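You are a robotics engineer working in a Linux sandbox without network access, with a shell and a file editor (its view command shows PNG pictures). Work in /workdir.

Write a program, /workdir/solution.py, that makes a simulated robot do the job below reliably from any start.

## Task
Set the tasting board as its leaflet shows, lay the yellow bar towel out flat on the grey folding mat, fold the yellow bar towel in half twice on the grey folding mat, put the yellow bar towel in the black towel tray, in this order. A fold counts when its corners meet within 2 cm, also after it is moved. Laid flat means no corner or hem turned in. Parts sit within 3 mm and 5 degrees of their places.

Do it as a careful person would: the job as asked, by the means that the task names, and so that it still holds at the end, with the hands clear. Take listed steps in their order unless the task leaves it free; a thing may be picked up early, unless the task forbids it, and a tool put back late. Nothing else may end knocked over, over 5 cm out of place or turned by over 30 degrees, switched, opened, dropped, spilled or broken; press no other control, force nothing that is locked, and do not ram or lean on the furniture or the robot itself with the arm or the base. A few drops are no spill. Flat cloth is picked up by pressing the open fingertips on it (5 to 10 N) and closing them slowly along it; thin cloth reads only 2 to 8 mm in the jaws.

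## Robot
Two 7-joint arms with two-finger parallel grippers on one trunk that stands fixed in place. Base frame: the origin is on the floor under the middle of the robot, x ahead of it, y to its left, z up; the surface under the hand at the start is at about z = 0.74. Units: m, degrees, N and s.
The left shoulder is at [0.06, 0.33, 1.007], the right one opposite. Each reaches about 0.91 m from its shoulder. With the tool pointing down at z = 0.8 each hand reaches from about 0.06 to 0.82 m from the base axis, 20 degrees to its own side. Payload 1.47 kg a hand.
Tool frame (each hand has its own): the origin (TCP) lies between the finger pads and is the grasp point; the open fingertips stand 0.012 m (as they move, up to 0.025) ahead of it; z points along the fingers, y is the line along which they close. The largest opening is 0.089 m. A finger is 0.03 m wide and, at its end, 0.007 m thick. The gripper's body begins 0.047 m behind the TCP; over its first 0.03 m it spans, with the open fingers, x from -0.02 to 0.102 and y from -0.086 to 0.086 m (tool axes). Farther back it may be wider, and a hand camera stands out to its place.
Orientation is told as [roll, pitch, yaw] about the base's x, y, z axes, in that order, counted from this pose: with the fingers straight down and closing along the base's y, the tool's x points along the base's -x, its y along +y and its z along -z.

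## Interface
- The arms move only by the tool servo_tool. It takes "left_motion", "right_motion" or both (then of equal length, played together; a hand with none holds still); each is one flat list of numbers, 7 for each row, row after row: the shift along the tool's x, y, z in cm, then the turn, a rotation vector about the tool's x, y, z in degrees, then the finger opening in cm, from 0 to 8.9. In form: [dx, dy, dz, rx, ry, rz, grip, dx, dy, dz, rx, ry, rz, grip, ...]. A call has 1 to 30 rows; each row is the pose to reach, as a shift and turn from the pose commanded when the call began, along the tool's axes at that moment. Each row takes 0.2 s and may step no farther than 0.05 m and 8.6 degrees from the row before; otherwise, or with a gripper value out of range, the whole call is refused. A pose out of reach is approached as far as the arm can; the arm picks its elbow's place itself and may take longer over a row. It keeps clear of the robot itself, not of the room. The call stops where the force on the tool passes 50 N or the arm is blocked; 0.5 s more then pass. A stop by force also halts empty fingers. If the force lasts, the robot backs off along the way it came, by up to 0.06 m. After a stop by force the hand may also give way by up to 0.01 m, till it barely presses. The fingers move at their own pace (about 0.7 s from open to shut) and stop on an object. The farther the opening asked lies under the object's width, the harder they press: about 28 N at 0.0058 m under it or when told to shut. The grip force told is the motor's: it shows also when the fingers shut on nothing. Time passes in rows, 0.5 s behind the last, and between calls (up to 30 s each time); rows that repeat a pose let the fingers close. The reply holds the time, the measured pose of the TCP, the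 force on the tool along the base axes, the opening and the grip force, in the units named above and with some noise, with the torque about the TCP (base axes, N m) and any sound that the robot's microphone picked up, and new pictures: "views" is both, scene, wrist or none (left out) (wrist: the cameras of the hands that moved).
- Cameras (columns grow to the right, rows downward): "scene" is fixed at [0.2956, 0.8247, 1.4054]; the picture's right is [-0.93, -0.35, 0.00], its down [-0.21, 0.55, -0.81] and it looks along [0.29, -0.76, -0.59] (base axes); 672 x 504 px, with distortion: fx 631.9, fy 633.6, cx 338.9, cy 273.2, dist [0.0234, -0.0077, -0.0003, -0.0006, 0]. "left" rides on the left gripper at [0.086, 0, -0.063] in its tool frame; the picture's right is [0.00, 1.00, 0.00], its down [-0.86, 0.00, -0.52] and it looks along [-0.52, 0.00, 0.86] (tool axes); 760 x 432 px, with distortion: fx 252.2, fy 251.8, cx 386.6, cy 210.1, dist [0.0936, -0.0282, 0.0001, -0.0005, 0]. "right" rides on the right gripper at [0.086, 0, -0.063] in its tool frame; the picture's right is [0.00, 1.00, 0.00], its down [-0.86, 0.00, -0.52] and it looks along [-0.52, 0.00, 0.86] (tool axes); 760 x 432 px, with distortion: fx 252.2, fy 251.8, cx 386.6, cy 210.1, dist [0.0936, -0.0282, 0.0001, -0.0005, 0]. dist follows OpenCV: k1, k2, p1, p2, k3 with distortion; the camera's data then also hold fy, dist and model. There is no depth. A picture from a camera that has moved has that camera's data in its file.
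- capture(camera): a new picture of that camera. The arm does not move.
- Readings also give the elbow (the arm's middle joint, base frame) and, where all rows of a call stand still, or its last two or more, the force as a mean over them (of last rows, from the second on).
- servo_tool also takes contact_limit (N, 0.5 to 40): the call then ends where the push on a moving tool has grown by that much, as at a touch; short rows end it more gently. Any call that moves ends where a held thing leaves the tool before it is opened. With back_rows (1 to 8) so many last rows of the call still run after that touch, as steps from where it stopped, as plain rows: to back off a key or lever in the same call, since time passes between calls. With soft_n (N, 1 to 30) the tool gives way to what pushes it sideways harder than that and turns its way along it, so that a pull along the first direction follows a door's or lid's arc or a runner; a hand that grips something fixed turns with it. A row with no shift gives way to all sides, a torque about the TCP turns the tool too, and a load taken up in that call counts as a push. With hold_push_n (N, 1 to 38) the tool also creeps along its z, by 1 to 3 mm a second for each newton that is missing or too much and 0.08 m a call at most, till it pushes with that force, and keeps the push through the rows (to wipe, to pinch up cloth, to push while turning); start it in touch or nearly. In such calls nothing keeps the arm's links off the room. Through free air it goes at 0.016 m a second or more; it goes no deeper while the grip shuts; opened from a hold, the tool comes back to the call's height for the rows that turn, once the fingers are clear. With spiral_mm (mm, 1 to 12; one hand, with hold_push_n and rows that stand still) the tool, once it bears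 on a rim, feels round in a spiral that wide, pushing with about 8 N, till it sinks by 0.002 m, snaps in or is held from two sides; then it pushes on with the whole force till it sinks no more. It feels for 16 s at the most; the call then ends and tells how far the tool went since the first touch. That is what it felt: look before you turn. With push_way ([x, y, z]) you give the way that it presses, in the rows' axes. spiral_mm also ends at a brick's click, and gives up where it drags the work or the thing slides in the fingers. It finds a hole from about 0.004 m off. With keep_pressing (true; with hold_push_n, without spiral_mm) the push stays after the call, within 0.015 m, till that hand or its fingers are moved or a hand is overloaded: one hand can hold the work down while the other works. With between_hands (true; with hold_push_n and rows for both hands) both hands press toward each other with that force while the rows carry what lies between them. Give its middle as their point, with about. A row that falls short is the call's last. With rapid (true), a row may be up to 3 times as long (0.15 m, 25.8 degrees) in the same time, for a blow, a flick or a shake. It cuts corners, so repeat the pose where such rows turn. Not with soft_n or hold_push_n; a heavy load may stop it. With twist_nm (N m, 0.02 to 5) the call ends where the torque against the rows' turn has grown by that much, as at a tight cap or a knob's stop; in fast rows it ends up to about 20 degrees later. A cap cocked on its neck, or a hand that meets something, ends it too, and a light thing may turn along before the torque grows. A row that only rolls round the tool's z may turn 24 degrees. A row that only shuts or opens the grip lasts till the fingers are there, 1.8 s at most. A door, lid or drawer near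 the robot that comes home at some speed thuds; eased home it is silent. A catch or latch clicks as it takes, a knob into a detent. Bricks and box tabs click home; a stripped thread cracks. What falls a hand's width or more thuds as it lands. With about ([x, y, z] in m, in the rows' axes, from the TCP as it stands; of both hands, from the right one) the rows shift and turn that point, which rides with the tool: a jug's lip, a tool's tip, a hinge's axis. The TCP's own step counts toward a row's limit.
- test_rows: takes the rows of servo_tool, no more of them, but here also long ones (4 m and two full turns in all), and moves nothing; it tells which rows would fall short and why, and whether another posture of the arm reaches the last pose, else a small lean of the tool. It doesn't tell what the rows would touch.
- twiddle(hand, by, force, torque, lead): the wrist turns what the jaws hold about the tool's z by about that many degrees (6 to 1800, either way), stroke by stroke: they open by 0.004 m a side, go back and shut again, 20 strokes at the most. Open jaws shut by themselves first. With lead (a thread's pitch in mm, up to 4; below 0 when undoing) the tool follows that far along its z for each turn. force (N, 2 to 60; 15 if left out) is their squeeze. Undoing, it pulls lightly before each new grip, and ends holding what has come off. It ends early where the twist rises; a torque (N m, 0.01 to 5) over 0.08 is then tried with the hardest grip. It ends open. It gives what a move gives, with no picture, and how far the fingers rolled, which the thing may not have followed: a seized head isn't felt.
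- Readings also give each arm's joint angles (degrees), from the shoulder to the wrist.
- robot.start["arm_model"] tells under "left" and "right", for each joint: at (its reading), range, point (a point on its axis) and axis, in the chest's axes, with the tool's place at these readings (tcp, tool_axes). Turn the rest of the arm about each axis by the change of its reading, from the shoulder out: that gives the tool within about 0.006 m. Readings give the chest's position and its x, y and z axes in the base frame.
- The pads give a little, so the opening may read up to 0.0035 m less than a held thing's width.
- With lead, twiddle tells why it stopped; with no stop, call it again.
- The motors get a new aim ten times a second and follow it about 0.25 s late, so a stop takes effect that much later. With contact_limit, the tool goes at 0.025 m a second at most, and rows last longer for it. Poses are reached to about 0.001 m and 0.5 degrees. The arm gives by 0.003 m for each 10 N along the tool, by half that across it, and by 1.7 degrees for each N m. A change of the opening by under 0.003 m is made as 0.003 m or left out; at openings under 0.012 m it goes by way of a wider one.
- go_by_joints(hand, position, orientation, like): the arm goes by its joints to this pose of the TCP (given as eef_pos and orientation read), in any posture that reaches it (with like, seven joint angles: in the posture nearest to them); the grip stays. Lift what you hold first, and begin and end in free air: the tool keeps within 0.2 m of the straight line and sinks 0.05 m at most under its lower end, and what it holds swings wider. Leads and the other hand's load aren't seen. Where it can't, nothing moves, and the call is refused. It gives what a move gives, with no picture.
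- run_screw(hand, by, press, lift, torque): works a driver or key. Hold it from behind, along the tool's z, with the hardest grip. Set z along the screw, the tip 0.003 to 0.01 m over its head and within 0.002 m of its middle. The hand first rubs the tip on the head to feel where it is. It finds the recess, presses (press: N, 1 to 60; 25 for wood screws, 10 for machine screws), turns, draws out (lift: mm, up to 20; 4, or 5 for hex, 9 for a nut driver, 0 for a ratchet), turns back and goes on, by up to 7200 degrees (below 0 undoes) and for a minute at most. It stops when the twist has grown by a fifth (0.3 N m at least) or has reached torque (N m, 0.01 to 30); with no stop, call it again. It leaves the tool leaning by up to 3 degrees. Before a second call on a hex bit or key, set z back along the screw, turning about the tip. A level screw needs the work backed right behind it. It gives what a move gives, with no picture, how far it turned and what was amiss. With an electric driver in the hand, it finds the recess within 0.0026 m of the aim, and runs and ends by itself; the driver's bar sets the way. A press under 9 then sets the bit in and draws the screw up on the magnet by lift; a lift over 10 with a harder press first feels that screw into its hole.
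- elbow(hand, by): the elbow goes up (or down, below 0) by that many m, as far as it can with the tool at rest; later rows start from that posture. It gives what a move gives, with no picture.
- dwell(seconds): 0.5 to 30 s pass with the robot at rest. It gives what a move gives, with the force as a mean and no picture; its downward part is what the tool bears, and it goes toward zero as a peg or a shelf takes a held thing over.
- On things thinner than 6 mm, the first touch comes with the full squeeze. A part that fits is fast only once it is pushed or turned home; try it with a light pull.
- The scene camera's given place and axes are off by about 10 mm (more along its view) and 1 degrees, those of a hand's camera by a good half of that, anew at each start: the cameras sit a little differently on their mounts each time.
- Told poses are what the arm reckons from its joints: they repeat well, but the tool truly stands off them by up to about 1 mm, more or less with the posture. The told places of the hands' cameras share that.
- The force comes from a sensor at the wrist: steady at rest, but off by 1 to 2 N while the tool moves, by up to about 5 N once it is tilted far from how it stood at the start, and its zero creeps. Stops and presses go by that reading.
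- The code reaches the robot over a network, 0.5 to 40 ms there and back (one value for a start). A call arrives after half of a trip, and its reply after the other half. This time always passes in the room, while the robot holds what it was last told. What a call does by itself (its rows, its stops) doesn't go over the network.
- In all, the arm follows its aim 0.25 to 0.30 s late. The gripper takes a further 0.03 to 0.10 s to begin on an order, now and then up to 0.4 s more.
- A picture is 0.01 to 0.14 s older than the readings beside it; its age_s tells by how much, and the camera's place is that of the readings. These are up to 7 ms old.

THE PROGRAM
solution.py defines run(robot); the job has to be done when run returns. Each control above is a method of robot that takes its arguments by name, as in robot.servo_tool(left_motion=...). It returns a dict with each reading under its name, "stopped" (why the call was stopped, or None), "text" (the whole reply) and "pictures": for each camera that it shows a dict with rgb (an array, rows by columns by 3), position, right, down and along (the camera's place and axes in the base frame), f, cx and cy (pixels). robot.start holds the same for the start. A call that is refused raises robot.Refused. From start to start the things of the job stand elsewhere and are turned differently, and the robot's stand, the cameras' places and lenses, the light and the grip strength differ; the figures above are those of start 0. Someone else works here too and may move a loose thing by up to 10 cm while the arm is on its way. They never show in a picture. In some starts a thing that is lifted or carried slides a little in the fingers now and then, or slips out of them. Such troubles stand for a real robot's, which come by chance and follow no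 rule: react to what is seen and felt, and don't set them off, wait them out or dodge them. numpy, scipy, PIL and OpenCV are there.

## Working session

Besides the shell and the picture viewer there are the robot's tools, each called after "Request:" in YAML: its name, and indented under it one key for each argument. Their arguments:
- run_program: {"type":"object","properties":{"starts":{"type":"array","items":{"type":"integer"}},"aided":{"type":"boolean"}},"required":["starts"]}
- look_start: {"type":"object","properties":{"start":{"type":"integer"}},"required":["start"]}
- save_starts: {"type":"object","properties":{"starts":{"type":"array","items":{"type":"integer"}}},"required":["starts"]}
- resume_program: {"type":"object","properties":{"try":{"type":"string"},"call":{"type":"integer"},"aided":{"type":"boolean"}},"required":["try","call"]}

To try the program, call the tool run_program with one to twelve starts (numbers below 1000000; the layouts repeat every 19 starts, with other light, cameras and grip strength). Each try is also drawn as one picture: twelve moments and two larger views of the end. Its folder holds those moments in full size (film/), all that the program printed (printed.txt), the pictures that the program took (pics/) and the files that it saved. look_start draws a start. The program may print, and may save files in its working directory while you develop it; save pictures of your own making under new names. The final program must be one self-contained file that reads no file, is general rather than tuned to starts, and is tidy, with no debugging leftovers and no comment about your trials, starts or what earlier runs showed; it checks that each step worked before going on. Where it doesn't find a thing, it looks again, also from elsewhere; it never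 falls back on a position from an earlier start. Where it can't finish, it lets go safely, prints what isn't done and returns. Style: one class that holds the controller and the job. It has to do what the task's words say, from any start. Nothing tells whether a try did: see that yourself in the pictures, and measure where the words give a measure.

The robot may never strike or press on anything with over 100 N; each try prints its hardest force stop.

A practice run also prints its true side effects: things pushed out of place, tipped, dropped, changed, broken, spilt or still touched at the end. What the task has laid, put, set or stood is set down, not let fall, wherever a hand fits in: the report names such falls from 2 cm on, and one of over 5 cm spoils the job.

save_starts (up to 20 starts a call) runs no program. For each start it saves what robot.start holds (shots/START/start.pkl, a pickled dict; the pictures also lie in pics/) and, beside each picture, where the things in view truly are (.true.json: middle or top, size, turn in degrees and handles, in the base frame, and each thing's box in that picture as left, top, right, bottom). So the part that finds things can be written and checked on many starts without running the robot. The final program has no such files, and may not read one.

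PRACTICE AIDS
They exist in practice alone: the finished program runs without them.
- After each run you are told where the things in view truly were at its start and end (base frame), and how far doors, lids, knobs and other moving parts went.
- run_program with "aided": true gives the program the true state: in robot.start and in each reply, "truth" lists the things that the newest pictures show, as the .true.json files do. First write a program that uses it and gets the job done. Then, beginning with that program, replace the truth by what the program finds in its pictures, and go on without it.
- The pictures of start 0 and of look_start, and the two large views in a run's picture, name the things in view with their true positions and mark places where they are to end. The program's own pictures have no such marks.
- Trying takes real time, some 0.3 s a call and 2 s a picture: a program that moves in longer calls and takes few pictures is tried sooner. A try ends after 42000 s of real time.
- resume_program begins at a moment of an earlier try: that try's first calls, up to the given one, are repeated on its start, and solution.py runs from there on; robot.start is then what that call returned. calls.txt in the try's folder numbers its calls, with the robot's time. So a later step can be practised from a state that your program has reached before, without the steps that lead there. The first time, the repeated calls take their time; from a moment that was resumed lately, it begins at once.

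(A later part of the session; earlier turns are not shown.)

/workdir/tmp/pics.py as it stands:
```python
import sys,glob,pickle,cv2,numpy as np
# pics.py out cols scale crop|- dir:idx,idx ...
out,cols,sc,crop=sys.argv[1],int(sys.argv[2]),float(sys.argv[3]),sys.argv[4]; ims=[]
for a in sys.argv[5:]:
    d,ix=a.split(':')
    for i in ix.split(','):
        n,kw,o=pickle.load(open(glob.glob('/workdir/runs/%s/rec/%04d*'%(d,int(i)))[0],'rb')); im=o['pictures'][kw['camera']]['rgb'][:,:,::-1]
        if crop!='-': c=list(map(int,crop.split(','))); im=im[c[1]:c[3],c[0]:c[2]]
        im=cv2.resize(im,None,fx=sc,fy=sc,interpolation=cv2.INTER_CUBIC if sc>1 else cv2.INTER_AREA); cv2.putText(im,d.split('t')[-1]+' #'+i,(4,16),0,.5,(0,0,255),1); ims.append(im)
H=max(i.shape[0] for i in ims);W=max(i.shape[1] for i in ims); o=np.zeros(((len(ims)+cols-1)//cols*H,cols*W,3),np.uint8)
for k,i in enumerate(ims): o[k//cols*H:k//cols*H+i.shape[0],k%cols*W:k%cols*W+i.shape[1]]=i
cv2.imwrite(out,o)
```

```bash
cd /workdir; wc -l src/*.py; cat src/00_head.py src/20_arms.py
```

```text
  108 src/00_head.py
  114 src/10_things.py
  125 src/20_arms.py
  250 src/30_see.py
  327 src/40_board.py
  148 src/50_cloth.py
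  378 src/60_towel.py
   12 src/90_run.py
 1462 total
"""Set the tasting board, then lay out, fold and stow the bar towel."""
import itertools

import cv2
import numpy as np
from numpy.linalg import norm
from scipy import ndimage
from scipy.spatial.transform import Rotation

LEFT, RIGHT = 'left', 'right'
HANDS = (LEFT, RIGHT)
SIDE = {LEFT: 1, RIGHT: -1}
SHOULDER = {hand: np.array([0.06, 0.33 * SIDE[hand]]) for hand in HANDS}
TABLE = 0.74
OPEN = 0.089
REACH = 0.705   # How far from its shoulder a hand works on the table.
PLAY = 0.017    # How much wider than a part the fingers open to pass it.


Mishap = RuntimeError


def vec(*values):
    return np.array(values, float)


def unit(heading):
    return vec(np.cos(np.radians(heading)), np.sin(np.radians(heading)))


def heading(v):
    return float(np.degrees(np.arctan2(v[1], v[0])))


def wrap(angle, period=360):
    return (angle + period / 2) % period - period / 2


def diagonal(corner):
    """The heading from a corner of the towel into the cloth."""
    return corner['long'] + wrap(corner['short'] - corner['long']) / 2


def ramp(x, zero, one):
    return np.clip((x - zero) / (one - zero), 0, 1)


def frame(xy, yaw=0.0, z=TABLE):
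    """4 x 4 pose of an upright thing."""
    pose = np.eye(4)
    pose[:3, :3] = Rotation.from_euler('z', yaw, degrees=True).as_matrix()
    pose[:3, 3] = xy[0], xy[1], z
    return pose


def carry(pose, points):
    return np.asarray(points) @ pose[:3, :3].T + pose[:3, 3]


def circle(radius, z, x=0.0, y=0.0):
    turn = np.linspace(0, 2 * np.pi, 33)
    return np.stack([x + radius * np.cos(turn), y + radius * np.sin(turn), np.full(33, z)], 1)


def rectangle(half_x, half_y, z, x=0.0, y=0.0):
    return np.array([(x + i * half_x, y + j * half_y, z)
                     for i, j in ((1, 1), (-1, 1), (-1, -1), (1, -1), (1, 1))])


def block(half_x, half_y, foot, top, x=0.0, y=0.0):
    return np.vstack([rectangle(half_x, half_y, z, x, y)[:4] for z in (foot, top)])


def lathe(*profile, every=1):
    return np.vstack([circle(radius, z)[:-1:every] for radius, z in profile])


def aim(xy, z, yaw, lean=(0, 0)):
    """A hand's pose: place, turn about the vertical, and the way (degrees) that the fingers lean."""
    return vec(xy[0], xy[1], z, yaw, *lean)


def matrix(pose):
    turn = Rotation.from_rotvec([pose[5], -pose[4], 0], degrees=True) * Rotation.from_euler('z', pose[3], degrees=True)
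    tool = np.eye(4)
    tool[:3, :3], tool[:3, 3] = turn.as_matrix() * (-1, 1, -1), pose[:3]
    return tool


def unmatrix(tool, near):
    """The hand's pose for a 4 x 4 tool pose, with the yaw nearest to the given one."""
    lean = unit(heading(tool[:2, 2])) * np.degrees(np.arccos(np.clip(-tool[2, 2], -1, 1)))
    upright = Rotation.from_rotvec([-lean[1], lean[0], 0], degrees=True).apply(-tool[:3, 0])
    return aim(tool[:2, 3], tool[2, 3], near + wrap(heading(upright) - near), lean)


REST = {hand: aim((0.3, 0.45 * SIDE[hand]), 1.05, 200 * SIDE[hand]) for hand in HANDS}


def easy_yaw(hand, xy):
    """The middle of the wrist's range over this place; it turns 170 degrees to either side."""
    return heading(vec(*xy[:2]) - SHOULDER[hand]) + 180 * SIDE[hand]


def tip_length(width):
    return float(np.interp(width, *FINGERTIP))


class Job:
    """The arms' controller, the eyes and the steps of the job. A step that fails raises RuntimeError."""

    def __init__(self, robot):
        self.robot = robot
        self.reading = robot.start
        self.grip = {hand: self.width(hand) for hand in HANDS}
        self.told = {hand: unmatrix(self.tool(hand), self.wrist_yaw(hand)) for hand in HANDS}
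        self.mount = {hand: np.zeros(6) for hand in HANDS}
        self.dice = np.random.default_rng(0)
        self.board = self.mat = self.tray = None
        self.parts = {}
        self.held = None

    # ------------------------------------------------------------------ arms

    def tool(self, hand):
        tool = np.eye(4)
        turn = Rotation.from_euler('xyz', self.reading[hand + '_orientation'], degrees=True)
        tool[:3, :3], tool[:3, 3] = turn.as_matrix() * (-1, 1, -1), self.reading[hand + '_eef_pos']
        return tool

    def wrist_yaw(self, hand):
        """Roughly the hand's yaw, counted through whole turns as the last joint stands."""
        return easy_yaw(hand, self.reading[hand + '_eef_pos']) + SIDE[hand] * self.reading[hand + '_joint angles'][6]

    def pose(self, hand):
        return unmatrix(self.tool(hand), self.told[hand][3])

    def shifted(self, hand, xy=(0, 0), up=0.0):
        return self.told[hand] + (*xy, up, 0, 0, 0)

    def width(self, hand):
        return self.reading[hand + '_width']

    @staticmethod
    def rows(origin, steps):
        """The controller's rows for (pose, opening) steps."""
        rows = []
        for pose, width in steps:
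            step = np.linalg.inv(matrix(origin)) @ matrix(pose)
            turn = Rotation.from_matrix(step[:3, :3]).as_rotvec(degrees=True)
            rows += [*step[:3, 3] * 100, *turn, np.clip(width * 100, 0, 8.9)]
        return [float(number) for number in rows]

    def play(self, steps, **options):
        """Run each hand's steps, all hands together. Returns whether they ran to their end."""
        for first in range(0, min(map(len, steps.values())), 30):
            batch = {hand: steps[hand][first:first + 30] for hand in steps}
            motions = {hand + '_motion': self.rows(self.told[hand], batch[hand]) for hand in steps}
            self.reading = self.robot.servo_tool(**motions, **options)
            ended = self.reading['stopped'] or 'out of reach' in self.reading['text']
            for hand in steps:
                goal, self.grip[hand] = batch[hand][-1]
                self.told[hand][3] = min((pose for pose, _ in batch[hand][::-1]),
                                         key=lambda pose: norm(matrix(pose) - self.tool(hand)))[3]
                error = self.pose(hand) - goal
                self.told[hand] = goal + error * (1 if ended or options or norm(error[:3]) > 0.003 else 0.3)
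            if ended:
                return False
        return True

    def steps(self, ways, pace=0.04, rest=0, ease=True):
        """Even steps from where the hands are through their waypoints, which they pass together."""
        knots = {hand: np.array([self.told[hand], *way]) for hand, way in ways.items()}
        legs = np.diff(list(knots.values()), axis=1)
        cost = np.maximum(norm(legs[..., :3], axis=2) / pace, norm(legs[..., 3:], axis=2) / 7.5).max(0) + 1e-6
        marks = np.r_[0, np.cumsum(cost)]
        speed = np.ones(int(np.ceil(marks[-1])))
        if ease and len(speed) > 1:
            speed = np.r_[0.25, 0.6, speed[2:], 0.75, 0.45, 0.15]
        times = np.r_[np.cumsum(speed) / speed.sum(), np.ones(rest)] * marks[-1]
        return {hand: [(pose, self.grip[hand]) for pose in np.stack([np.interp(times, marks, k) for k in way.T], 1)]
                for hand, way in knots.items()}

    def move(self, ways, pace=0.04, rest=0, grip=None):
        if grip is not None:
            self.grip.update(dict.fromkeys(ways, grip))
        return self.play(self.steps(ways, pace, rest))

    def go(self, hand, *way, **options):
        return self.move({hand: way or [self.told[hand]]}, **options)

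    def feel(self, hand, pose, force, pace=0.004):
        """Go toward a pose until something is touched. Returns whether it was."""
        self.play(self.steps({hand: [pose]}, pace, ease=False), contact_limit=force)
        return bool(self.reading['stopped'])

    def reaches(self, hand, *way):
        """Whether the hand can follow this way from where it is."""
        steps = self.steps({hand: way}, ease=False)[hand]
        steps = steps[::-1][::len(steps) // 30 + 1][::-1]
        reply = self.robot.test_rows(**{hand + '_motion': self.rows(self.told[hand], steps)})
        return 'would fall short' not in reply['text']

    def travel(self, goals, clear=0.93, grip=None):
        """Rise to a height that is clear of everything, cross over, and come down on the goals."""
        def high(pose):
            return pose if pose[2] >= clear else aim(pose, clear, pose[3])

        if self.move({hand: [high(self.told[hand]), high(goal), goal] for hand, goal in goals.items()}, rest=1, grip=grip):
            return True
        if self.reading['stopped']:
            return False
        for hand, goal in goals.items():
            if norm(self.pose(hand) - goal) > 8 or norm(self.pose(hand)[:3] - goal[:3]) > 0.02:
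                self.untangle(hand, goal[3])
                self.go(hand, high(goal), goal, rest=1)
        return all(norm(self.pose(hand)[:3] - goal[:3]) < 0.005 for hand, goal in goals.items())

    def untangle(self, hand, yaw):
        """Draw a hand that has fallen short toward its shoulder, and give its arm an easy posture."""
        way = heading(self.told[hand][:2] - SHOULDER[hand])
        xy = SHOULDER[hand] + 0.42 * unit(way)
        near = 0.8 * self.told[hand][:2] + 0.2 * xy
        self.go(hand, aim(near, max(self.told[hand][2], 0.9), self.told[hand][3]), aim(xy, 1.02, self.told[hand][3]))
        yaw = easy_yaw(hand, xy) + np.clip(yaw - easy_yaw(hand, xy), -150, 150)
        if self.pose(hand)[2] > 0.95:
            like = -way * SIDE[hand], -17, 0, 120, 0, 75, (yaw - easy_yaw(hand, xy)) * SIDE[hand]
            try:
                self.reading = self.robot.go_by_joints(hand=hand, position=[*map(float, xy), 1.02],
                                                       orientation=[0, 0, float(wrap(yaw))], like=list(map(float, like)))
            except self.robot.Refused:
                return
            self.told[hand] = unmatrix(self.tool(hand), self.wrist_yaw(hand))
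```

```bash
cd /workdir; cat src/60_towel.py src/90_run.py
```

```text
    # ------------------------------------------------------------------ handling cloth

    def holds(self, hand):
        return self.grip[hand] == 0 and self.width(hand) > 0.0008

    def hover(self, spots, width, clear=0.93):
        """Bring hands over their (place, yaw), at a height for a close look."""
        if not self.travel({hand: aim(xy, 0.86, yaw) for hand, (xy, yaw) in spots.items()}, clear, width):
            raise Mishap('a hand does not reach the towel')

    def touch_down(self, spots, width):
        """Set the fingertips of each hand on the cloth at its (place, yaw)."""
        def fingers(hand, up):
            return aim(spots[hand][0], TABLE + tip_length(width) + up, spots[hand][1])

        self.move({hand: [fingers(hand, 0.06), fingers(hand, 0.025)] for hand in spots}, grip=width)
        for hand in spots:
            if norm(self.pose(hand)[:2] - spots[hand][0]) > 0.005 or not self.feel(hand, fingers(hand, -0.01), 2):
                raise Mishap('a hand does not reach the towel')

    def work_fingers(self, outward, widths, **options):
        """Take the fingers through some openings. Toward a hand's heading, only the finger on that side moves."""
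        self.play({hand: [(self.shifted(hand, (0, 0) if way is None else (width - widths[0]) / 2 * unit(way)), width)
                          for width in widths] for hand, way in outward.items()}, **options)

    def gather(self, spots, span, force, outward=None):
        """Press the open fingertips on the cloth and close them slowly along it."""
        self.touch_down(spots, span)
        self.work_fingers(dict.fromkeys(spots, outward), (span, *np.linspace(span, 0.013, int(span / 0.007)), 0, 0, 0),
                          hold_push_n=force)
        self.move({hand: [self.shifted(hand, up=0.008)] for hand in spots}, rest=1)
        self.note('gather', [round(self.width(hand) * 1000, 1) for hand in spots])
        return min(map(self.width, spots))

    def pinch(self, hand, edge, inward, yaw, depth, force):
        """Pin the cloth with one fingertip, that deep inside an edge, and sweep the edge up to it with the other."""
        span = depth + 0.01
        return self.gather({hand: (edge + (depth - span / 2) * unit(inward), yaw)}, span, force, inward + 180)

    def release(self, outward, span=0.05):
        """Open toward each hand's heading, so that the pinched cloth springs flat, and rise."""
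        self.work_fingers(outward, (0, *np.linspace(0.013, span, 4), span, span))
        self.move({hand: [self.shifted(hand, up=0.08)] for hand in outward}, pace=0.02)

    def sweep(self, ways, **options):
        """Move hands that hold the towel. If one loses it they go on; False once neither has it."""
        for _ in range(3):
            if self.move(ways, **options) or not any(map(self.holds, ways)):
                break
            lead = next(iter(ways))
            last = np.argmin([norm(pose[:3] - self.told[lead][:3]) for pose in ways[lead]])
            ways = {hand: way[min(last + 1, len(way) - 1):] for hand, way in ways.items()}
        return any(map(self.holds, ways))

    def let_go(self):
        """Set down whatever the hands hold, and draw them back."""
        for hand in HANDS:
            if self.holds(hand) or (self.held and hand == LEFT):
                self.go(hand, aim(self.told[hand], max(min(self.told[hand][2], 0.87), 0.78), self.told[hand][3]), pace=0.02)
                self.feel(hand, aim(self.told[hand], 0.76, self.told[hand][3]), 2)
                self.go(hand, grip=0.06, rest=4)
        self.held = None
        self.travel(REST)

    # ------------------------------------------------------------------ laying the towel out

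    def board_end(self):
        """How far to the right the board reaches."""
        return carry(self.board, rectangle(0.1275, 0.0525, 0))[:, 1].min()

    def towel_place(self):
        """The middle of the open towel's place on the mat, clear of the board."""
        x, y = self.mat[:2, 3]
        return vec(x, np.clip(self.board_end() - 0.235, y - 0.038, y))

    def make_room(self):
        """Nudge the board to the left, by less than 5 cm, if it covers the towel's place on the mat."""
        shift = min(self.mat[1, 3] + 0.225 - self.board_end(), 0.044)
        if shift < 0.03:
            return
        way = 90 + wrap(heading(self.board[:2, 0]) - 90, 180)
        end = self.board[:2, 3] - 0.1275 * unit(way)

        def fingers(past, z):
            return aim(end + (past - 0.02) * unit(way), z, way, 20 * unit(way))

        self.travel({**REST, LEFT: fingers(-0.03, 0.88)}, grip=0.06)
        if self.fit_board([self.look(LEFT)], slide=4):
            end = self.board[:2, 3] - 0.1275 * unit(way)
            self.go(LEFT, fingers(-0.015, TABLE + 0.0285), pace=0.02)
            self.feel(LEFT, fingers(shift, TABLE + 0.0285), 15)
            self.go(LEFT, fingers(-0.015, 0.79), fingers(-0.015, 0.9))
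        self.set_board()

    def has_room(self, hand, xy, spare=0.0):
        """Whether the hand can pinch at this place, clear of the tray and the board."""
        gaps = [(abs(carry(np.linalg.inv(pose), (*xy, TABLE))[:2]) - half).max()
                for pose, half in ((self.tray, (0.12, 0.155)), (self.board, (0.14, 0.08)))]
        return min(gaps) > 0 and 0.17 < norm(xy - SHOULDER[hand]) < REACH + spare and xy[0] > self.mat[0, 3] - 0.19

    def pair_plan(self, pair):
        """How good two corners are for lifting the towel, the hem between them, and each hand's first and last yaw."""
        line = pair[LEFT]['tip'] - pair[RIGHT]['tip']
        swing = wrap(90 - heading(line))
        along = {hem: all(abs(wrap(corner[hem] - heading(-SIDE[hand] * line))) < 25 for hand, corner in pair.items())
                 for hem in ('long', 'short')}
        hem = 'long' if norm(line) > 0.29 or along['long'] else 'short'
        worth = pair[LEFT]['score'] * pair[RIGHT]['score'] * (1 + along['long']) * (1 - abs(swing) / 900)
        yaws = {}
        for hand, corner in pair.items():
            bend = wrap(corner[hem] - corner['short' if hem == 'long' else 'long'])
            turn = swing + wrap(-135 * SIDE[hand] - corner[hem] - bend / 2 - swing)
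            lasts = vec(225, 45)[:1 + (hem == 'long')] * SIDE[hand]
            last = min(lasts, key=lambda last: abs(last - turn - easy_yaw(hand, corner['tip'])))
            yaws[hand] = last - turn, last
            worth *= (abs(last - turn - easy_yaw(hand, corner['tip'])) < 160) * (1 - 0.08 * (bend * SIDE[hand] > 0))
            worth *= line @ unit(heading(corner['tip'] - SHOULDER[hand]) + 90) > 0.1
        return worth * (abs(swing) < 115) * (0.1 < norm(line) < LENGTH + 0.03), hem, yaws

    def take_corner(self, hand, corner, yaw):
        """Pinch a corner, after a close look at it."""
        inward = diagonal(corner)
        for depth in (0.036, 0.042):
            self.hover({hand: (corner['tip'] + 0.012 * unit(inward), yaw)}, depth + 0.01, clear=0.93 * (depth < 0.04))
            chart = self.see_close(hand)
            tips = [self.tip(chart, corner['tip'], inward, 0.05)]
            if corner['on top']:
                tips = [seen['tip'] for seen in self.corners(chart) if abs(wrap(seen['long'] - corner['long'])) < 30]
            tips = [tip for tip in tips if norm(tip - corner['tip']) < 0.03]
            self.note('corner', hand, corner['tip'], tips)
            if not tips:
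                break
            if self.pinch(hand, tips[0], inward, yaw, depth, 5) > 0.0016:
                return
            self.release({hand: inward + 180})
        raise Mishap('a corner of the towel is missed')

    def take_pair(self, pair, yaws):
        """Pinch a corner with each hand. The first one makes way for the second, or draws it into reach."""
        first, second = sorted(HANDS, key=lambda hand: pair[hand]['tip'][0])
        line = pair[first]['tip'] - pair[second]['tip']
        away = unit(heading(line))
        self.travel({second: REST[second]})
        self.take_corner(first, pair[first], yaws[first])
        if norm(line) < 0.25:
            self.go(first, aim(self.told[first][:2] + 0.02 * away, 0.78, yaws[first], -30 * away))
        else:
            draw = np.clip(1.3 * (norm(pair[second]['tip'] - SHOULDER[second]) - REACH + 0.015), 0, 0.09) * away
            self.go(first, self.shifted(first, draw, 0.015), pace=0.015)
            pair[second]['tip'] = pair[second]['tip'] + draw
        self.take_corner(second, pair[second], yaws[second])

    def tauten(self, hang, gap):
        """Draw the hands apart till the hem between them pulls. Returns the gap at which it is just slack."""
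        def pull():
            return (self.reading['right_force'][1] - self.reading['left_force'][1]) / 2

        slack = pull()
        while gap < LENGTH and all(map(self.holds, HANDS)) and pull() - slack < 0.7:
            gap += 0.006
            self.move({hand: [hang(hand, gap)] for hand in HANDS}, rest=2)
        self.note('taut', gap, pull() - slack)
        return gap - 0.002 - 0.002 * np.clip(pull() - slack, 0, 4)

    def spread(self, yaws, hem):
        """Lift the towel by what the hands hold till it hangs free, and draw it down flat toward the robot."""
        def station(hand, gap, share):
            """A hand's pose on the slope, from 1 at its top to 0 at its end."""
            x, y = self.towel_place()
            if hem == 'long':
                drop, lean, end = 0.255, 28, (x - 0.11, y)
            else:
                drop, lean, end = 0.38, 60, (max(0.27, x - 0.15), min(y + 0.05, -0.13))
            back, up, lean = (np.interp(share, (0, 0.1, 0.8, 0.95, 1), values) for values in (
                (0, 0.03, drop - 0.025, drop + 0.06, drop + 0.06), (0.008, 0.025, drop - 0.035, drop + 0.01, drop + 0.03),
                (0, 0, 0.9 * lean, lean, lean)))
            inward = 12 * (hem == 'short') * min(1, 5 * up)
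            return aim(vec(*end) + (back, SIDE[hand] * gap / 2), 0.766 + up, yaws[hand], (lean, -SIDE[hand] * inward))

        def lift(hand, share, rise):
            start, end = self.told[hand], station(hand, gap, 1)
            pose = start + (end - start) * (share, share, rise, share, rise, share)
            if len(yaws) == 2:
                line = self.told[LEFT][:2] - self.told[RIGHT][:2]
                turned = unit(heading(line) + share * wrap(90 - heading(line))) * (norm(line) + share * (gap - norm(line)))
                pose[:2] += SIDE[hand] / 2 * (turned - (1 - share) * line - share * vec(0, gap))
            return pose

        gap = {'long': 0.35, 'short': 0.22}[hem] * (len(yaws) - 1)
        course = (0, 0.2), (0.15, 0.65), (0.4, 0.85), (0.7, 0.95), (1, 1)
        if not self.sweep({hand: [lift(hand, *knot) for knot in course] for hand in yaws}, pace=0.03, rest=4):
            return
        if all(map(self.holds, HANDS)):
            gap = self.tauten(lambda hand, gap: station(hand, gap, 1), gap)
            hem = 'long' if gap > 0.32 else 'short'
        if self.sweep({hand: [station(hand, gap, share) for share in (1, 0.95, 0.8, 0.1, 0)] for hand in yaws}, pace=0.03):
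            self.release({hand: 135 * SIDE[hand] for hand in yaws if self.holds(hand)})

    def shove(self, hand, xy, shift):
        """Press the open fingertips on the towel and slide it as it lies."""
        yaw = easy_yaw(hand, xy) + wrap(heading(shift) - easy_yaw(hand, xy), 180)
        self.travel({other: REST[other] for other in HANDS if other != hand})
        self.hover({hand: (xy, yaw)}, 0.06)
        self.touch_down({hand: (xy, yaw)}, 0.06)
        self.play(self.steps({hand: [self.told[hand], self.shifted(hand, shift)]}, pace=0.008), hold_push_n=6)
        self.go(hand, self.shifted(hand, up=0.08), pace=0.02)

    def stroke(self, corner):
        """Stroke a curled corner outward with shut fingers, and press it down."""
        def fingers(depth, up):
            return aim(corner['tip'] + depth * unit(inward), TABLE + tip_length(0) + up, yaw)

        inward = diagonal(corner)
        hand = LEFT if corner['tip'][1] > self.mat[1, 3] else RIGHT
        yaw = easy_yaw(hand, corner['tip']) + wrap(inward + 90 - easy_yaw(hand, corner['tip']), 180)
        self.travel({**REST, hand: fingers(0.045, 0.06)}, grip=0)
        self.go(hand, fingers(0.045, 0.006), pace=0.02)
        self.go(hand, fingers(0.002, 0.006), pace=0.006)
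        self.feel(hand, fingers(0.002, -0.01), 5)
        self.go(hand, self.shifted(hand, up=0.06), pace=0.02)

    def lies_open(self, chart, slack):
        """Whether the whole towel lies along the mat and on it."""
        tips = np.array([(*corner['tip'], TABLE) for corner in self.quad(chart)])
        beyond = abs(carry(np.linalg.inv(self.mat), tips)[:, :2]) - (0.17, 0.245)
        return abs(self.misfit(chart, BREADTH, LENGTH)).max() < slack and beyond.max() < 0.012

    def open_further(self, chart):
        """Take one step toward the open towel."""
        if min(abs(self.misfit(chart, *sides)).max() for sides in ((BREADTH, LENGTH), (LENGTH, BREADTH))) < 0.04:
            corners = self.quad(chart)
        else:
            corners = self.corners(chart)
        self.note('corners', [(c['tip'], round(float(c['score']), 2)) for c in corners[:5]])
        plans = [(*self.pair_plan(pair), pair) for pair in
                 (dict(zip(HANDS, two)) for two in itertools.permutations(corners, 2))
                 if all(self.has_room(hand, corner['tip'], 0.07) for hand, corner in pair.items())]
        worth, hem, yaws, pair = max(plans, key=lambda plan: plan[0], default=(0,) * 4)
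        if worth < 0.3:
            raise Mishap('no pair')
        self.note('pair', worth, hem, yaws, [c['tip'] for c in pair.values()])
        hand = max(HANDS, key=lambda hand: norm(pair[hand]['tip'] - SHOULDER[hand]))
        way = SHOULDER[hand] - pair[hand]['tip']
        if norm(way) > REACH and norm(pair[LEFT]['tip'] - pair[RIGHT]['tip']) < 0.25:
            shift = (norm(way) - REACH + 0.015) * unit(heading(way))
            self.shove(hand, pair[hand]['tip'] + 0.06 * unit(heading(way)), shift)
            return
        self.take_pair(pair, {hand: yaws[hand][0] for hand in HANDS})
        self.spread({hand: yaws[hand][1] for hand in HANDS}, hem)

    def lay_out(self):
        """Lay the towel out flat on the mat and return its chart."""
        strokes = 0
        for _ in range(6):
            chart = self.see_towel(self.towel_place() + (0.12, 0.03))
            curled = [corner for corner in self.quad(chart) if corner['blunt'] > 0.0035]
            self.note('flat?', 'blunt', vec(*[c['blunt'] for c in self.quad(chart)]) * 1000, 'misfit', self.misfit(chart, BREADTH, LENGTH) * 1000)
            if self.lies_open(chart, 0.015) and not curled:
                return chart
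            try:
                if self.lies_open(chart, 0.035) and curled and strokes < 2:
                    strokes += 1
                    for corner in curled:
                        self.stroke(corner)
                else:
                    strokes = 0
                    self.open_further(chart)
            except Mishap as error:
                self.note('mishap', error)
                self.let_go()
        raise RuntimeError('the towel does not lie flat')

    # ------------------------------------------------------------------ folding and stowing

    def fold_lengthwise(self, chart):
        """Lift the towel's long middle line at both ends, and draw the hanging halves down together."""
        def station(hand, back, up):
            return aim(self.towel_place() + (back, SIDE[hand] * gap / 2), 0.766 + up, 90 * SIDE[hand])

        corners = self.quad(chart)
        ends = {LEFT: corners[:2], RIGHT: corners[2:]}
        middles = {hand: (one['tip'] + other['tip']) / 2 for hand, (one, other) in ends.items()}
        way = heading(middles[LEFT] - middles[RIGHT])

        def spots():
            return {hand: (middles[hand] - 0.022 * SIDE[hand] * unit(way), way - 90 + 90 * SIDE[hand]) for hand in HANDS}

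        self.hover(spots(), OPEN)
        for hand in HANDS:
            close = self.see_close(hand)
            middles[hand] = np.mean([self.end(close, corner, BREADTH / 2) for corner in ends[hand]], 0)
        self.note('middles', middles)
        if self.gather(spots(), 0.05, 6) < 0.0016:
            self.release(dict.fromkeys(HANDS))
            raise Mishap('the middle of the towel is missed')
        gap = norm(self.told[LEFT][:2] - self.told[RIGHT][:2])
        self.sweep({hand: [self.shifted(hand, up=0.12), station(hand, 0.11, 0.146)] for hand in HANDS}, pace=0.02, rest=3)
        slope = (0.1, 0.136), (0, 0.09), (-0.085, 0.03), (-0.11, 0.005)
        self.sweep({hand: [station(hand, *knot) for knot in slope] for hand in HANDS}, pace=0.02, rest=1)
        self.release(dict.fromkeys(HANDS), 0.03)

    def take_end(self, hand, corner, depth, force, least):
        """Pinch all layers of the folded towel at the short edge beside its hems' corner."""
        inward = corner['long']
        yaw = 180 * SIDE[hand] + wrap(inward + 90, 180)
        self.travel({other: REST[other] for other in HANDS if other != hand})
        for more in (0, 0.005):
            self.hover({hand: (corner['tip'] + 0.055 * unit(corner['short']) + 0.02 * unit(inward), yaw)}, depth + 0.01)
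            edge = self.end(self.see_close(hand, 0.006), corner, 0.055)
            self.note('end', edge)
            if self.pinch(hand, edge, inward, yaw, depth + more, force) > least:
                return depth + more
            self.feel(hand, self.shifted(hand, up=-0.02), 2.5)
            self.release({hand: inward + 180}, depth)
        raise Mishap('not all layers of the towel are caught')

    def fold_across(self, chart):
        """With the right hand, turn the right end of the halved towel over onto the left one."""
        def over(edge):
            return aim(edge - 0.006 * unit(goal['short']) + (depth + 0.009) * unit(goal['long']), 0.782, goal['long'] - 90)

        _, goal, corner, _ = self.quad(chart)
        depth = self.take_end(RIGHT, corner, 0.048, 7, 0.003)
        start, end = self.told[RIGHT], over(goal['tip'] + 0.055 * unit(goal['short']))
        arch = (0.04, 0.02), (0.35, 0.1), (0.5, 0.112), (0.65, 0.1), (0.93, 0.03), (1, 0.004)
        if not self.sweep({RIGHT: [start + share * (end - start) + (0, 0, up, 0, 0, 0) for share, up in arch]}, pace=0.02):
            raise Mishap('the towel has slipped out')
        edge = self.end(self.see_close(RIGHT, 0.005), goal, 0.055)
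        self.note('landing', edge, (over(edge) - end)[:2] * 1000)
        self.go(RIGHT, over(edge), pace=0.005)
        self.feel(RIGHT, self.shifted(RIGHT, up=-0.03), 2.5)
        self.release({RIGHT: goal['long'] + 180})

    def stow(self, chart):
        """Take the folded towel by its hems, carry it around the board and draw it down into the tray."""
        def station(past, up):
            way = 90 + wrap(heading(self.tray[:2, 1]) - 90, 180)
            return reaching(aim(self.tray[:2, 3] + past * unit(way), 0.766 + up, way + 90))

        def reaching(pose):
            way = pose[:2] - SHOULDER[LEFT]
            lean = np.clip(260 * (norm(way) - REACH + 0.015 + 0.25 * max(pose[2] - 0.9, 0)), 0, 40)
            return aim(pose, pose[2], pose[3], lean * unit(heading(way)))

        corner = self.quad(chart)[1]
        self.see_tray([self.look_down(LEFT, self.tray[:2, 3])])
        drop = LENGTH / 2 - self.take_end(LEFT, corner, 0.06, 8, 0.0062)
        back = unit(corner['long'])
        around = aim((self.board[0, 3] + 0.12, self.board_end() - 0.03), 0.88 + drop, 180)
        self.sweep({LEFT: [self.shifted(LEFT, 0.02 * back, 0.06), self.shifted(LEFT, 0.03 * back, drop + 0.04),
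                           self.shifted(LEFT, 0.03 * back, drop + 0.11), reaching(around), station(-0.18, drop + 0.06)]},
                   pace=0.02, rest=3)
        self.note('tray seen', self.see_tray([self.look(LEFT)]), self.tray[:2, 3])
        slope = (-0.18, drop + 0.05), (-0.14, drop + 0.02), (-0.06, drop - 0.03), (0.02, 0.04), (0.045, 0.018)
        if not self.sweep({LEFT: [station(*knot) for knot in slope]}, pace=0.02, rest=1):
            raise Mishap('the towel has slipped out')
        self.release({LEFT: self.told[LEFT][3] - 90}, 0.06)

    def prepare(self):
        self.make_room()
        for shift in (0, 0.1, -0.1):
            if self.see_tray([self.look_down(LEFT, self.mat[:2, 3] + (0.25, 0.45 + shift))]):
                break
        self.calibrate_right()

    def do_towel(self):
        chart = self.lay_out()
        self.fold_lengthwise(chart)
        chart = self.see_towel(self.towel_place() - (0.06, 0), 0.006)
        self.note('FOLD1', self.misfit(chart, BREADTH / 2, LENGTH) * 1000)
        self.fold_across(chart)
        chart = self.see_towel(chart['middle'] + (0, 0.1), 0.01)
        self.note('FOLD2', self.misfit(chart, BREADTH / 2, LENGTH / 2) * 1000)
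        self.stow(chart)
        chart = self.chart(self.look_down(LEFT, self.tray[:2, 3], 1.0), 0.014)
        self.note('TRAY', self.misfit(chart, BREADTH / 2, LENGTH / 2) * 1000)
        self.travel(REST)
    def run(self):
        try:
            self.travel({RIGHT: REST[RIGHT]})
            self.set_board()
            self.prepare()
            self.do_towel()
        except RuntimeError as error:
            print('Not done:', error)


def run(robot):
    Job(robot).run()
```

```bash
cd /workdir; cat src/50_cloth.py; cat solution.py; cat tmp/mk.sh tmp/tl.sh tmp/m.sh
```

```text
    # ------------------------------------------------------------------ seeing the towel

    def chart(self, view, height=0.003):
        """The towel as a view shows it, seen from above: maps of cloth, stripe and what is shown, and its outline."""
        def blur(image, size):
            return cv2.GaussianBlur(image.astype(np.float32), (0, 0), size / CELL)

        things = self.others() + [({'solids': [block(0.13, 0.055, 0, 0.024)]}, self.board)]
        shown = self.level(view, view['free'] & ~self.shadow(view, things, 0), TOWEL_AREA, height, CELL) > 0.99
        red, green, blue = cv2.split(self.level(view, view['image'], TOWEL_AREA, height, CELL))
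        yellow = ramp(blur((green - blue) / (red + green + 20), 0.001), 0.08, 0.24) * (red > 0.9 * green) * shown
        core = ndimage.binary_opening(yellow > 0.9, iterations=2)
        near = blur(core, 0.008)
        light = np.minimum(*(colour * near / (blur(colour * core, 0.008) + 1e-3) for colour in (red, green)))
        stripe = ramp(light, 0.8, 0.96) * (1 - yellow) * (near > 0.03) * shown
        labels, count = ndimage.label(ndimage.binary_closing(yellow + stripe > 0.5, iterations=2))
        sizes = ndimage.sum(core, labels, range(1, count + 1)) * CELL ** 2
        if not count or sizes.max() < 0.002:
            return None
        cloth = ndimage.binary_fill_holes(labels == sizes.argmax() + 1)
        rim, clear = cloth & ~ndimage.binary_erosion(cloth), ndimage.binary_erosion(shown, iterations=2)
        return {'cloth': cloth, 'stripe': np.float32(stripe * cloth), 'area': cloth.sum() * CELL ** 2,
                'rim': self.places(rim), 'free rim': self.places(rim & clear), 'middle': self.places(cloth).mean(0),
                'whole': clear[rim].mean() > 0.97}

    @staticmethod
    def places(mask):
        return np.argwhere(mask) * CELL + np.array(TOWEL_AREA)[:, 0]

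    def read(self, chart, layer, points):
        return self.sample(chart[layer], ((points - np.array(TOWEL_AREA)[:, 0]) / CELL)[..., ::-1])

    def corners(self, chart):
        """The towel's own corners that lie open, told from folds by how the stripes end; the surest first.

        Each has its tip, the headings of its long and short hem, and a score.
        """
        def mean(layer, start, end, offsets):
            return np.max([self.read(chart, layer, ends[:, None] + np.linspace((start, v), (end, v), 7) @ axes).mean(1)
                           for v in offsets], 0)

        stripe = cv2.GaussianBlur(chart['stripe'], (0, 0), 1.5)
        slope = (cv2.Sobel(stripe, -1, 0, 1) + 1j * cv2.Sobel(stripe, -1, 1, 0)) ** 2
        grain = np.degrees(np.angle(-ndimage.gaussian_filter(slope, 4)))[stripe > 0.7] / 2
        longs = np.tile(np.r_[grain, grain + 180], 2)
        shorts = longs + np.repeat((90, -90), len(longs) // 2)
        axes = np.stack([unit(longs).T, unit(shorts).T], 1)
        ends = np.tile(self.places(stripe > 0.7), (4, 1)) - 0.022 * axes[:, 0]
        if not len(ends):
            return []
        scores = np.prod([ramp(mean(layer, *lines), wrong, right) for layer, wrong, right, *lines in CORNER], 0)
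        beyond = mean('cloth', -0.016, -0.008, [0, 0.02]), mean('cloth', 0.005, 0.05, [-0.032])
        scores *= 1 - 0.7 * abs(beyond[0] - beyond[1])
        corners = []
        while scores.max() > 0.2:
            i = scores.argmax()
            near = norm(ends - ends[i], axis=1) < 0.03
            tip = ends[near & (scores > 0.8 * scores[i]) & ((axes * axes[i]).sum((1, 2)) > 1.8)].mean(0) - 0.0145 * axes[i, 1]
            on_top = min(beyond[0][i], beyond[1][i]) > 0.5
            corners.append({'tip': tip if on_top else self.tip(chart, tip, (longs[i] + shorts[i]) / 2, 0.025),
                            'long': longs[i], 'short': shorts[i], 'score': scores[i], 'on top': on_top})
            scores[near] = 0
        return corners

    @staticmethod
    def tip(chart, near, inward, radius):
        """The point of the outline near a place that stands out farthest against a heading."""
        rim = chart['rim'][norm(chart['rim'] - near, axis=1) < radius]
        if not len(rim):
            return near
        depth = rim @ unit(inward)
        return rim[depth < depth.min() + 0.002].mean(0) - 0.002 * unit(inward)

    @staticmethod
    def edge(chart, near, inward):
        """Where the outline crosses a heading within 3 cm of a place."""
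        depth, aside = ((chart['free rim'] - near) @ unit(way) for way in (inward, inward + 90))
        depth = depth[(abs(depth) < 0.03) & (abs(aside) < 0.015)]
        if len(depth) < 4:
            raise Mishap('the towel is not where it was')
        return near + (np.median(depth) - CELL / 2) * unit(inward)

    def end(self, chart, corner, inset):
        """The point of the short edge at a corner that lies that far from the long hem."""
        along = 0.03 * unit(corner['long'])
        hem = self.edge(chart, corner['tip'] + along, corner['short'])
        return self.edge(chart, hem - along + inset * unit(corner['short']), corner['long'])

    def quad(self, chart):
        """The four corners of the outline (near left, far left, far right, near right), each with how blunt it is."""
        middle, _, turn = cv2.minAreaRect(chart['rim'].astype(np.float32))
        inwards = wrap(turn, 90) + vec(-45, -135, 135, 45)
        tips = [self.tip(chart, middle, inward, 1) for inward in inwards]
        corners = []
        for i, (tip, inward) in enumerate(zip(tips, inwards)):
            short, long = map(heading, sorted((tips[i - 1] - tip, tips[i - 3] - tip), key=norm))
            blunt = np.ptp(chart['rim'][(chart['rim'] - tip) @ unit(inward) < 0.01] @ unit(inward + 90)) / 2 - 0.01
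            corners.append({'tip': tip, 'long': long, 'short': short, 'blunt': blunt,
                            'score': ramp(blunt, 0.05, 0), 'on top': False})
        return corners

    def misfit(self, chart, breadth, length):
        """How far the outline's sides and area are from those of a rectangle that lies across the robot's front."""
        tips = np.array([corner['tip'] for corner in self.quad(chart)])
        sides = norm(tips - np.roll(tips, -1, 0), axis=1)
        bulge = (chart['area'] - cv2.contourArea(tips.astype(np.float32))) / length
        return np.r_[sides - (breadth, length, breadth, length), bulge]

    def see_close(self, hand, height=0.003):
        """Chart what the hand's camera shows of the towel."""
        chart = self.chart(self.look(hand), height)
        if chart is None:
            raise Mishap('the towel is not where it was')
        return chart

    def look_down(self, hand, xy, height=1.1):
        """A view from above of a place, with the other hand out of the way."""
        offset = xy - (0.1, 0) - SHOULDER[hand]
        over = aim(SHOULDER[hand] + offset * min(1, 0.68 / norm(offset)), height, 180 * SIDE[hand], (25, 0))
        self.travel({**REST, hand: over}, grip=OPEN)
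        return self.look(hand)

    def see_towel(self, near, height=0.003):
        """Chart the whole towel. It is looked for near a place first, then all over the table."""
        for place in (near, *(self.mat[:2, 3] + shift for shift in ((0.2, 0), (0, 0), (0.15, -0.25), (0.15, 0.3)))):
            for _ in range(3):
                chart = self.chart(self.look_down(RIGHT if place[1] < 0.1 else LEFT, place), height)
                if chart is None:
                    break
                if chart['whole'] or norm(chart['middle'] - place) < 0.03:
                    return chart
                place = chart['middle']
        raise RuntimeError('cannot find the towel')

    def see_tray(self, views):
        pose = self.find_flat(views, TRAY, 0.3)
        self.tray = self.tray if pose is None else pose
        return pose is not None

    def calibrate_right(self):
        """Fit the right hand's camera to the board and the mat, as the left one has found them."""
        views = []
        for *shift, yaw, lean in ((0.1, 0.06, -90, 0), (0.08, -0.05, -180, 20), (0.12, 0.14, -180, 25), (0.1, -0.08, -270, 0)):
            self.travel({**REST, RIGHT: aim(self.mat[:2, 3] + shift, 1.07, yaw, (lean, 0))}, grip=OPEN)
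            views.append(self.look(RIGHT))
        lines = [carry(pose, line) for shape, pose in ((BOARD, self.board), (MAT, self.mat)) for line in shape['lines']]
        self.calibrate(views, {'solids': [], 'step': 0.006, 'lines': lines}, np.eye(4), np.zeros(6))
import sys; sys.path.insert(0,'/workdir/dev')
import dbg  # 4181aa0e
def run(robot): dbg.launch(robot)
# stub that runs src/ with recording; the checksum tells versions apart
cd /workdir; cat src/*.py > /tmp/m.py; python -m pyflakes /tmp/m.py 2>/dev/null; python -c "exec(open('/tmp/m.py').read())" || exit 1
printf "import sys; sys.path.insert(0,'/workdir/dev')\nimport dbg  # %s\ndef run(robot): dbg.launch(robot)\n" "$(md5sum < /tmp/m.py | cut -c1-8)" > solution.py
# towel part of a log
for d in "$@"; do echo "== $d"; awk '/calibrate/{n++} n>=2' /workdir/runs/$d/log.txt | sed -e 's/np.float64//g; s/array//g; s/np.True_/T/g; s/np.False_/F/g; s/\([0-9]\.[0-9][0-9][0-9]\)[0-9]*/\1/g; s/  */ /g; s/, /,/g' | cut -c1-${W:-210} | head -${N:-60} | tail -n +${S:-1}; done
# m.sh "runs" start grep cols scale crop : logs and sheet
cd /workdir; for n in $1; do grep -v "${SKIP:-zzz}" runs/${n}_start$2/log.txt | sed 's/np.float64//g' | cut -c1-${W:-150}; done
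python tmp/pics.py tmp/o.png $4 $5 $6 $(for n in $1; do echo ${n}_start$2:$(grep -E "^#[0-9]* ($3)" runs/${n}_start$2/log.txt | grep -o '^#[0-9]*' | tr -dc '0-9\n' | paste -sd,); done)
```

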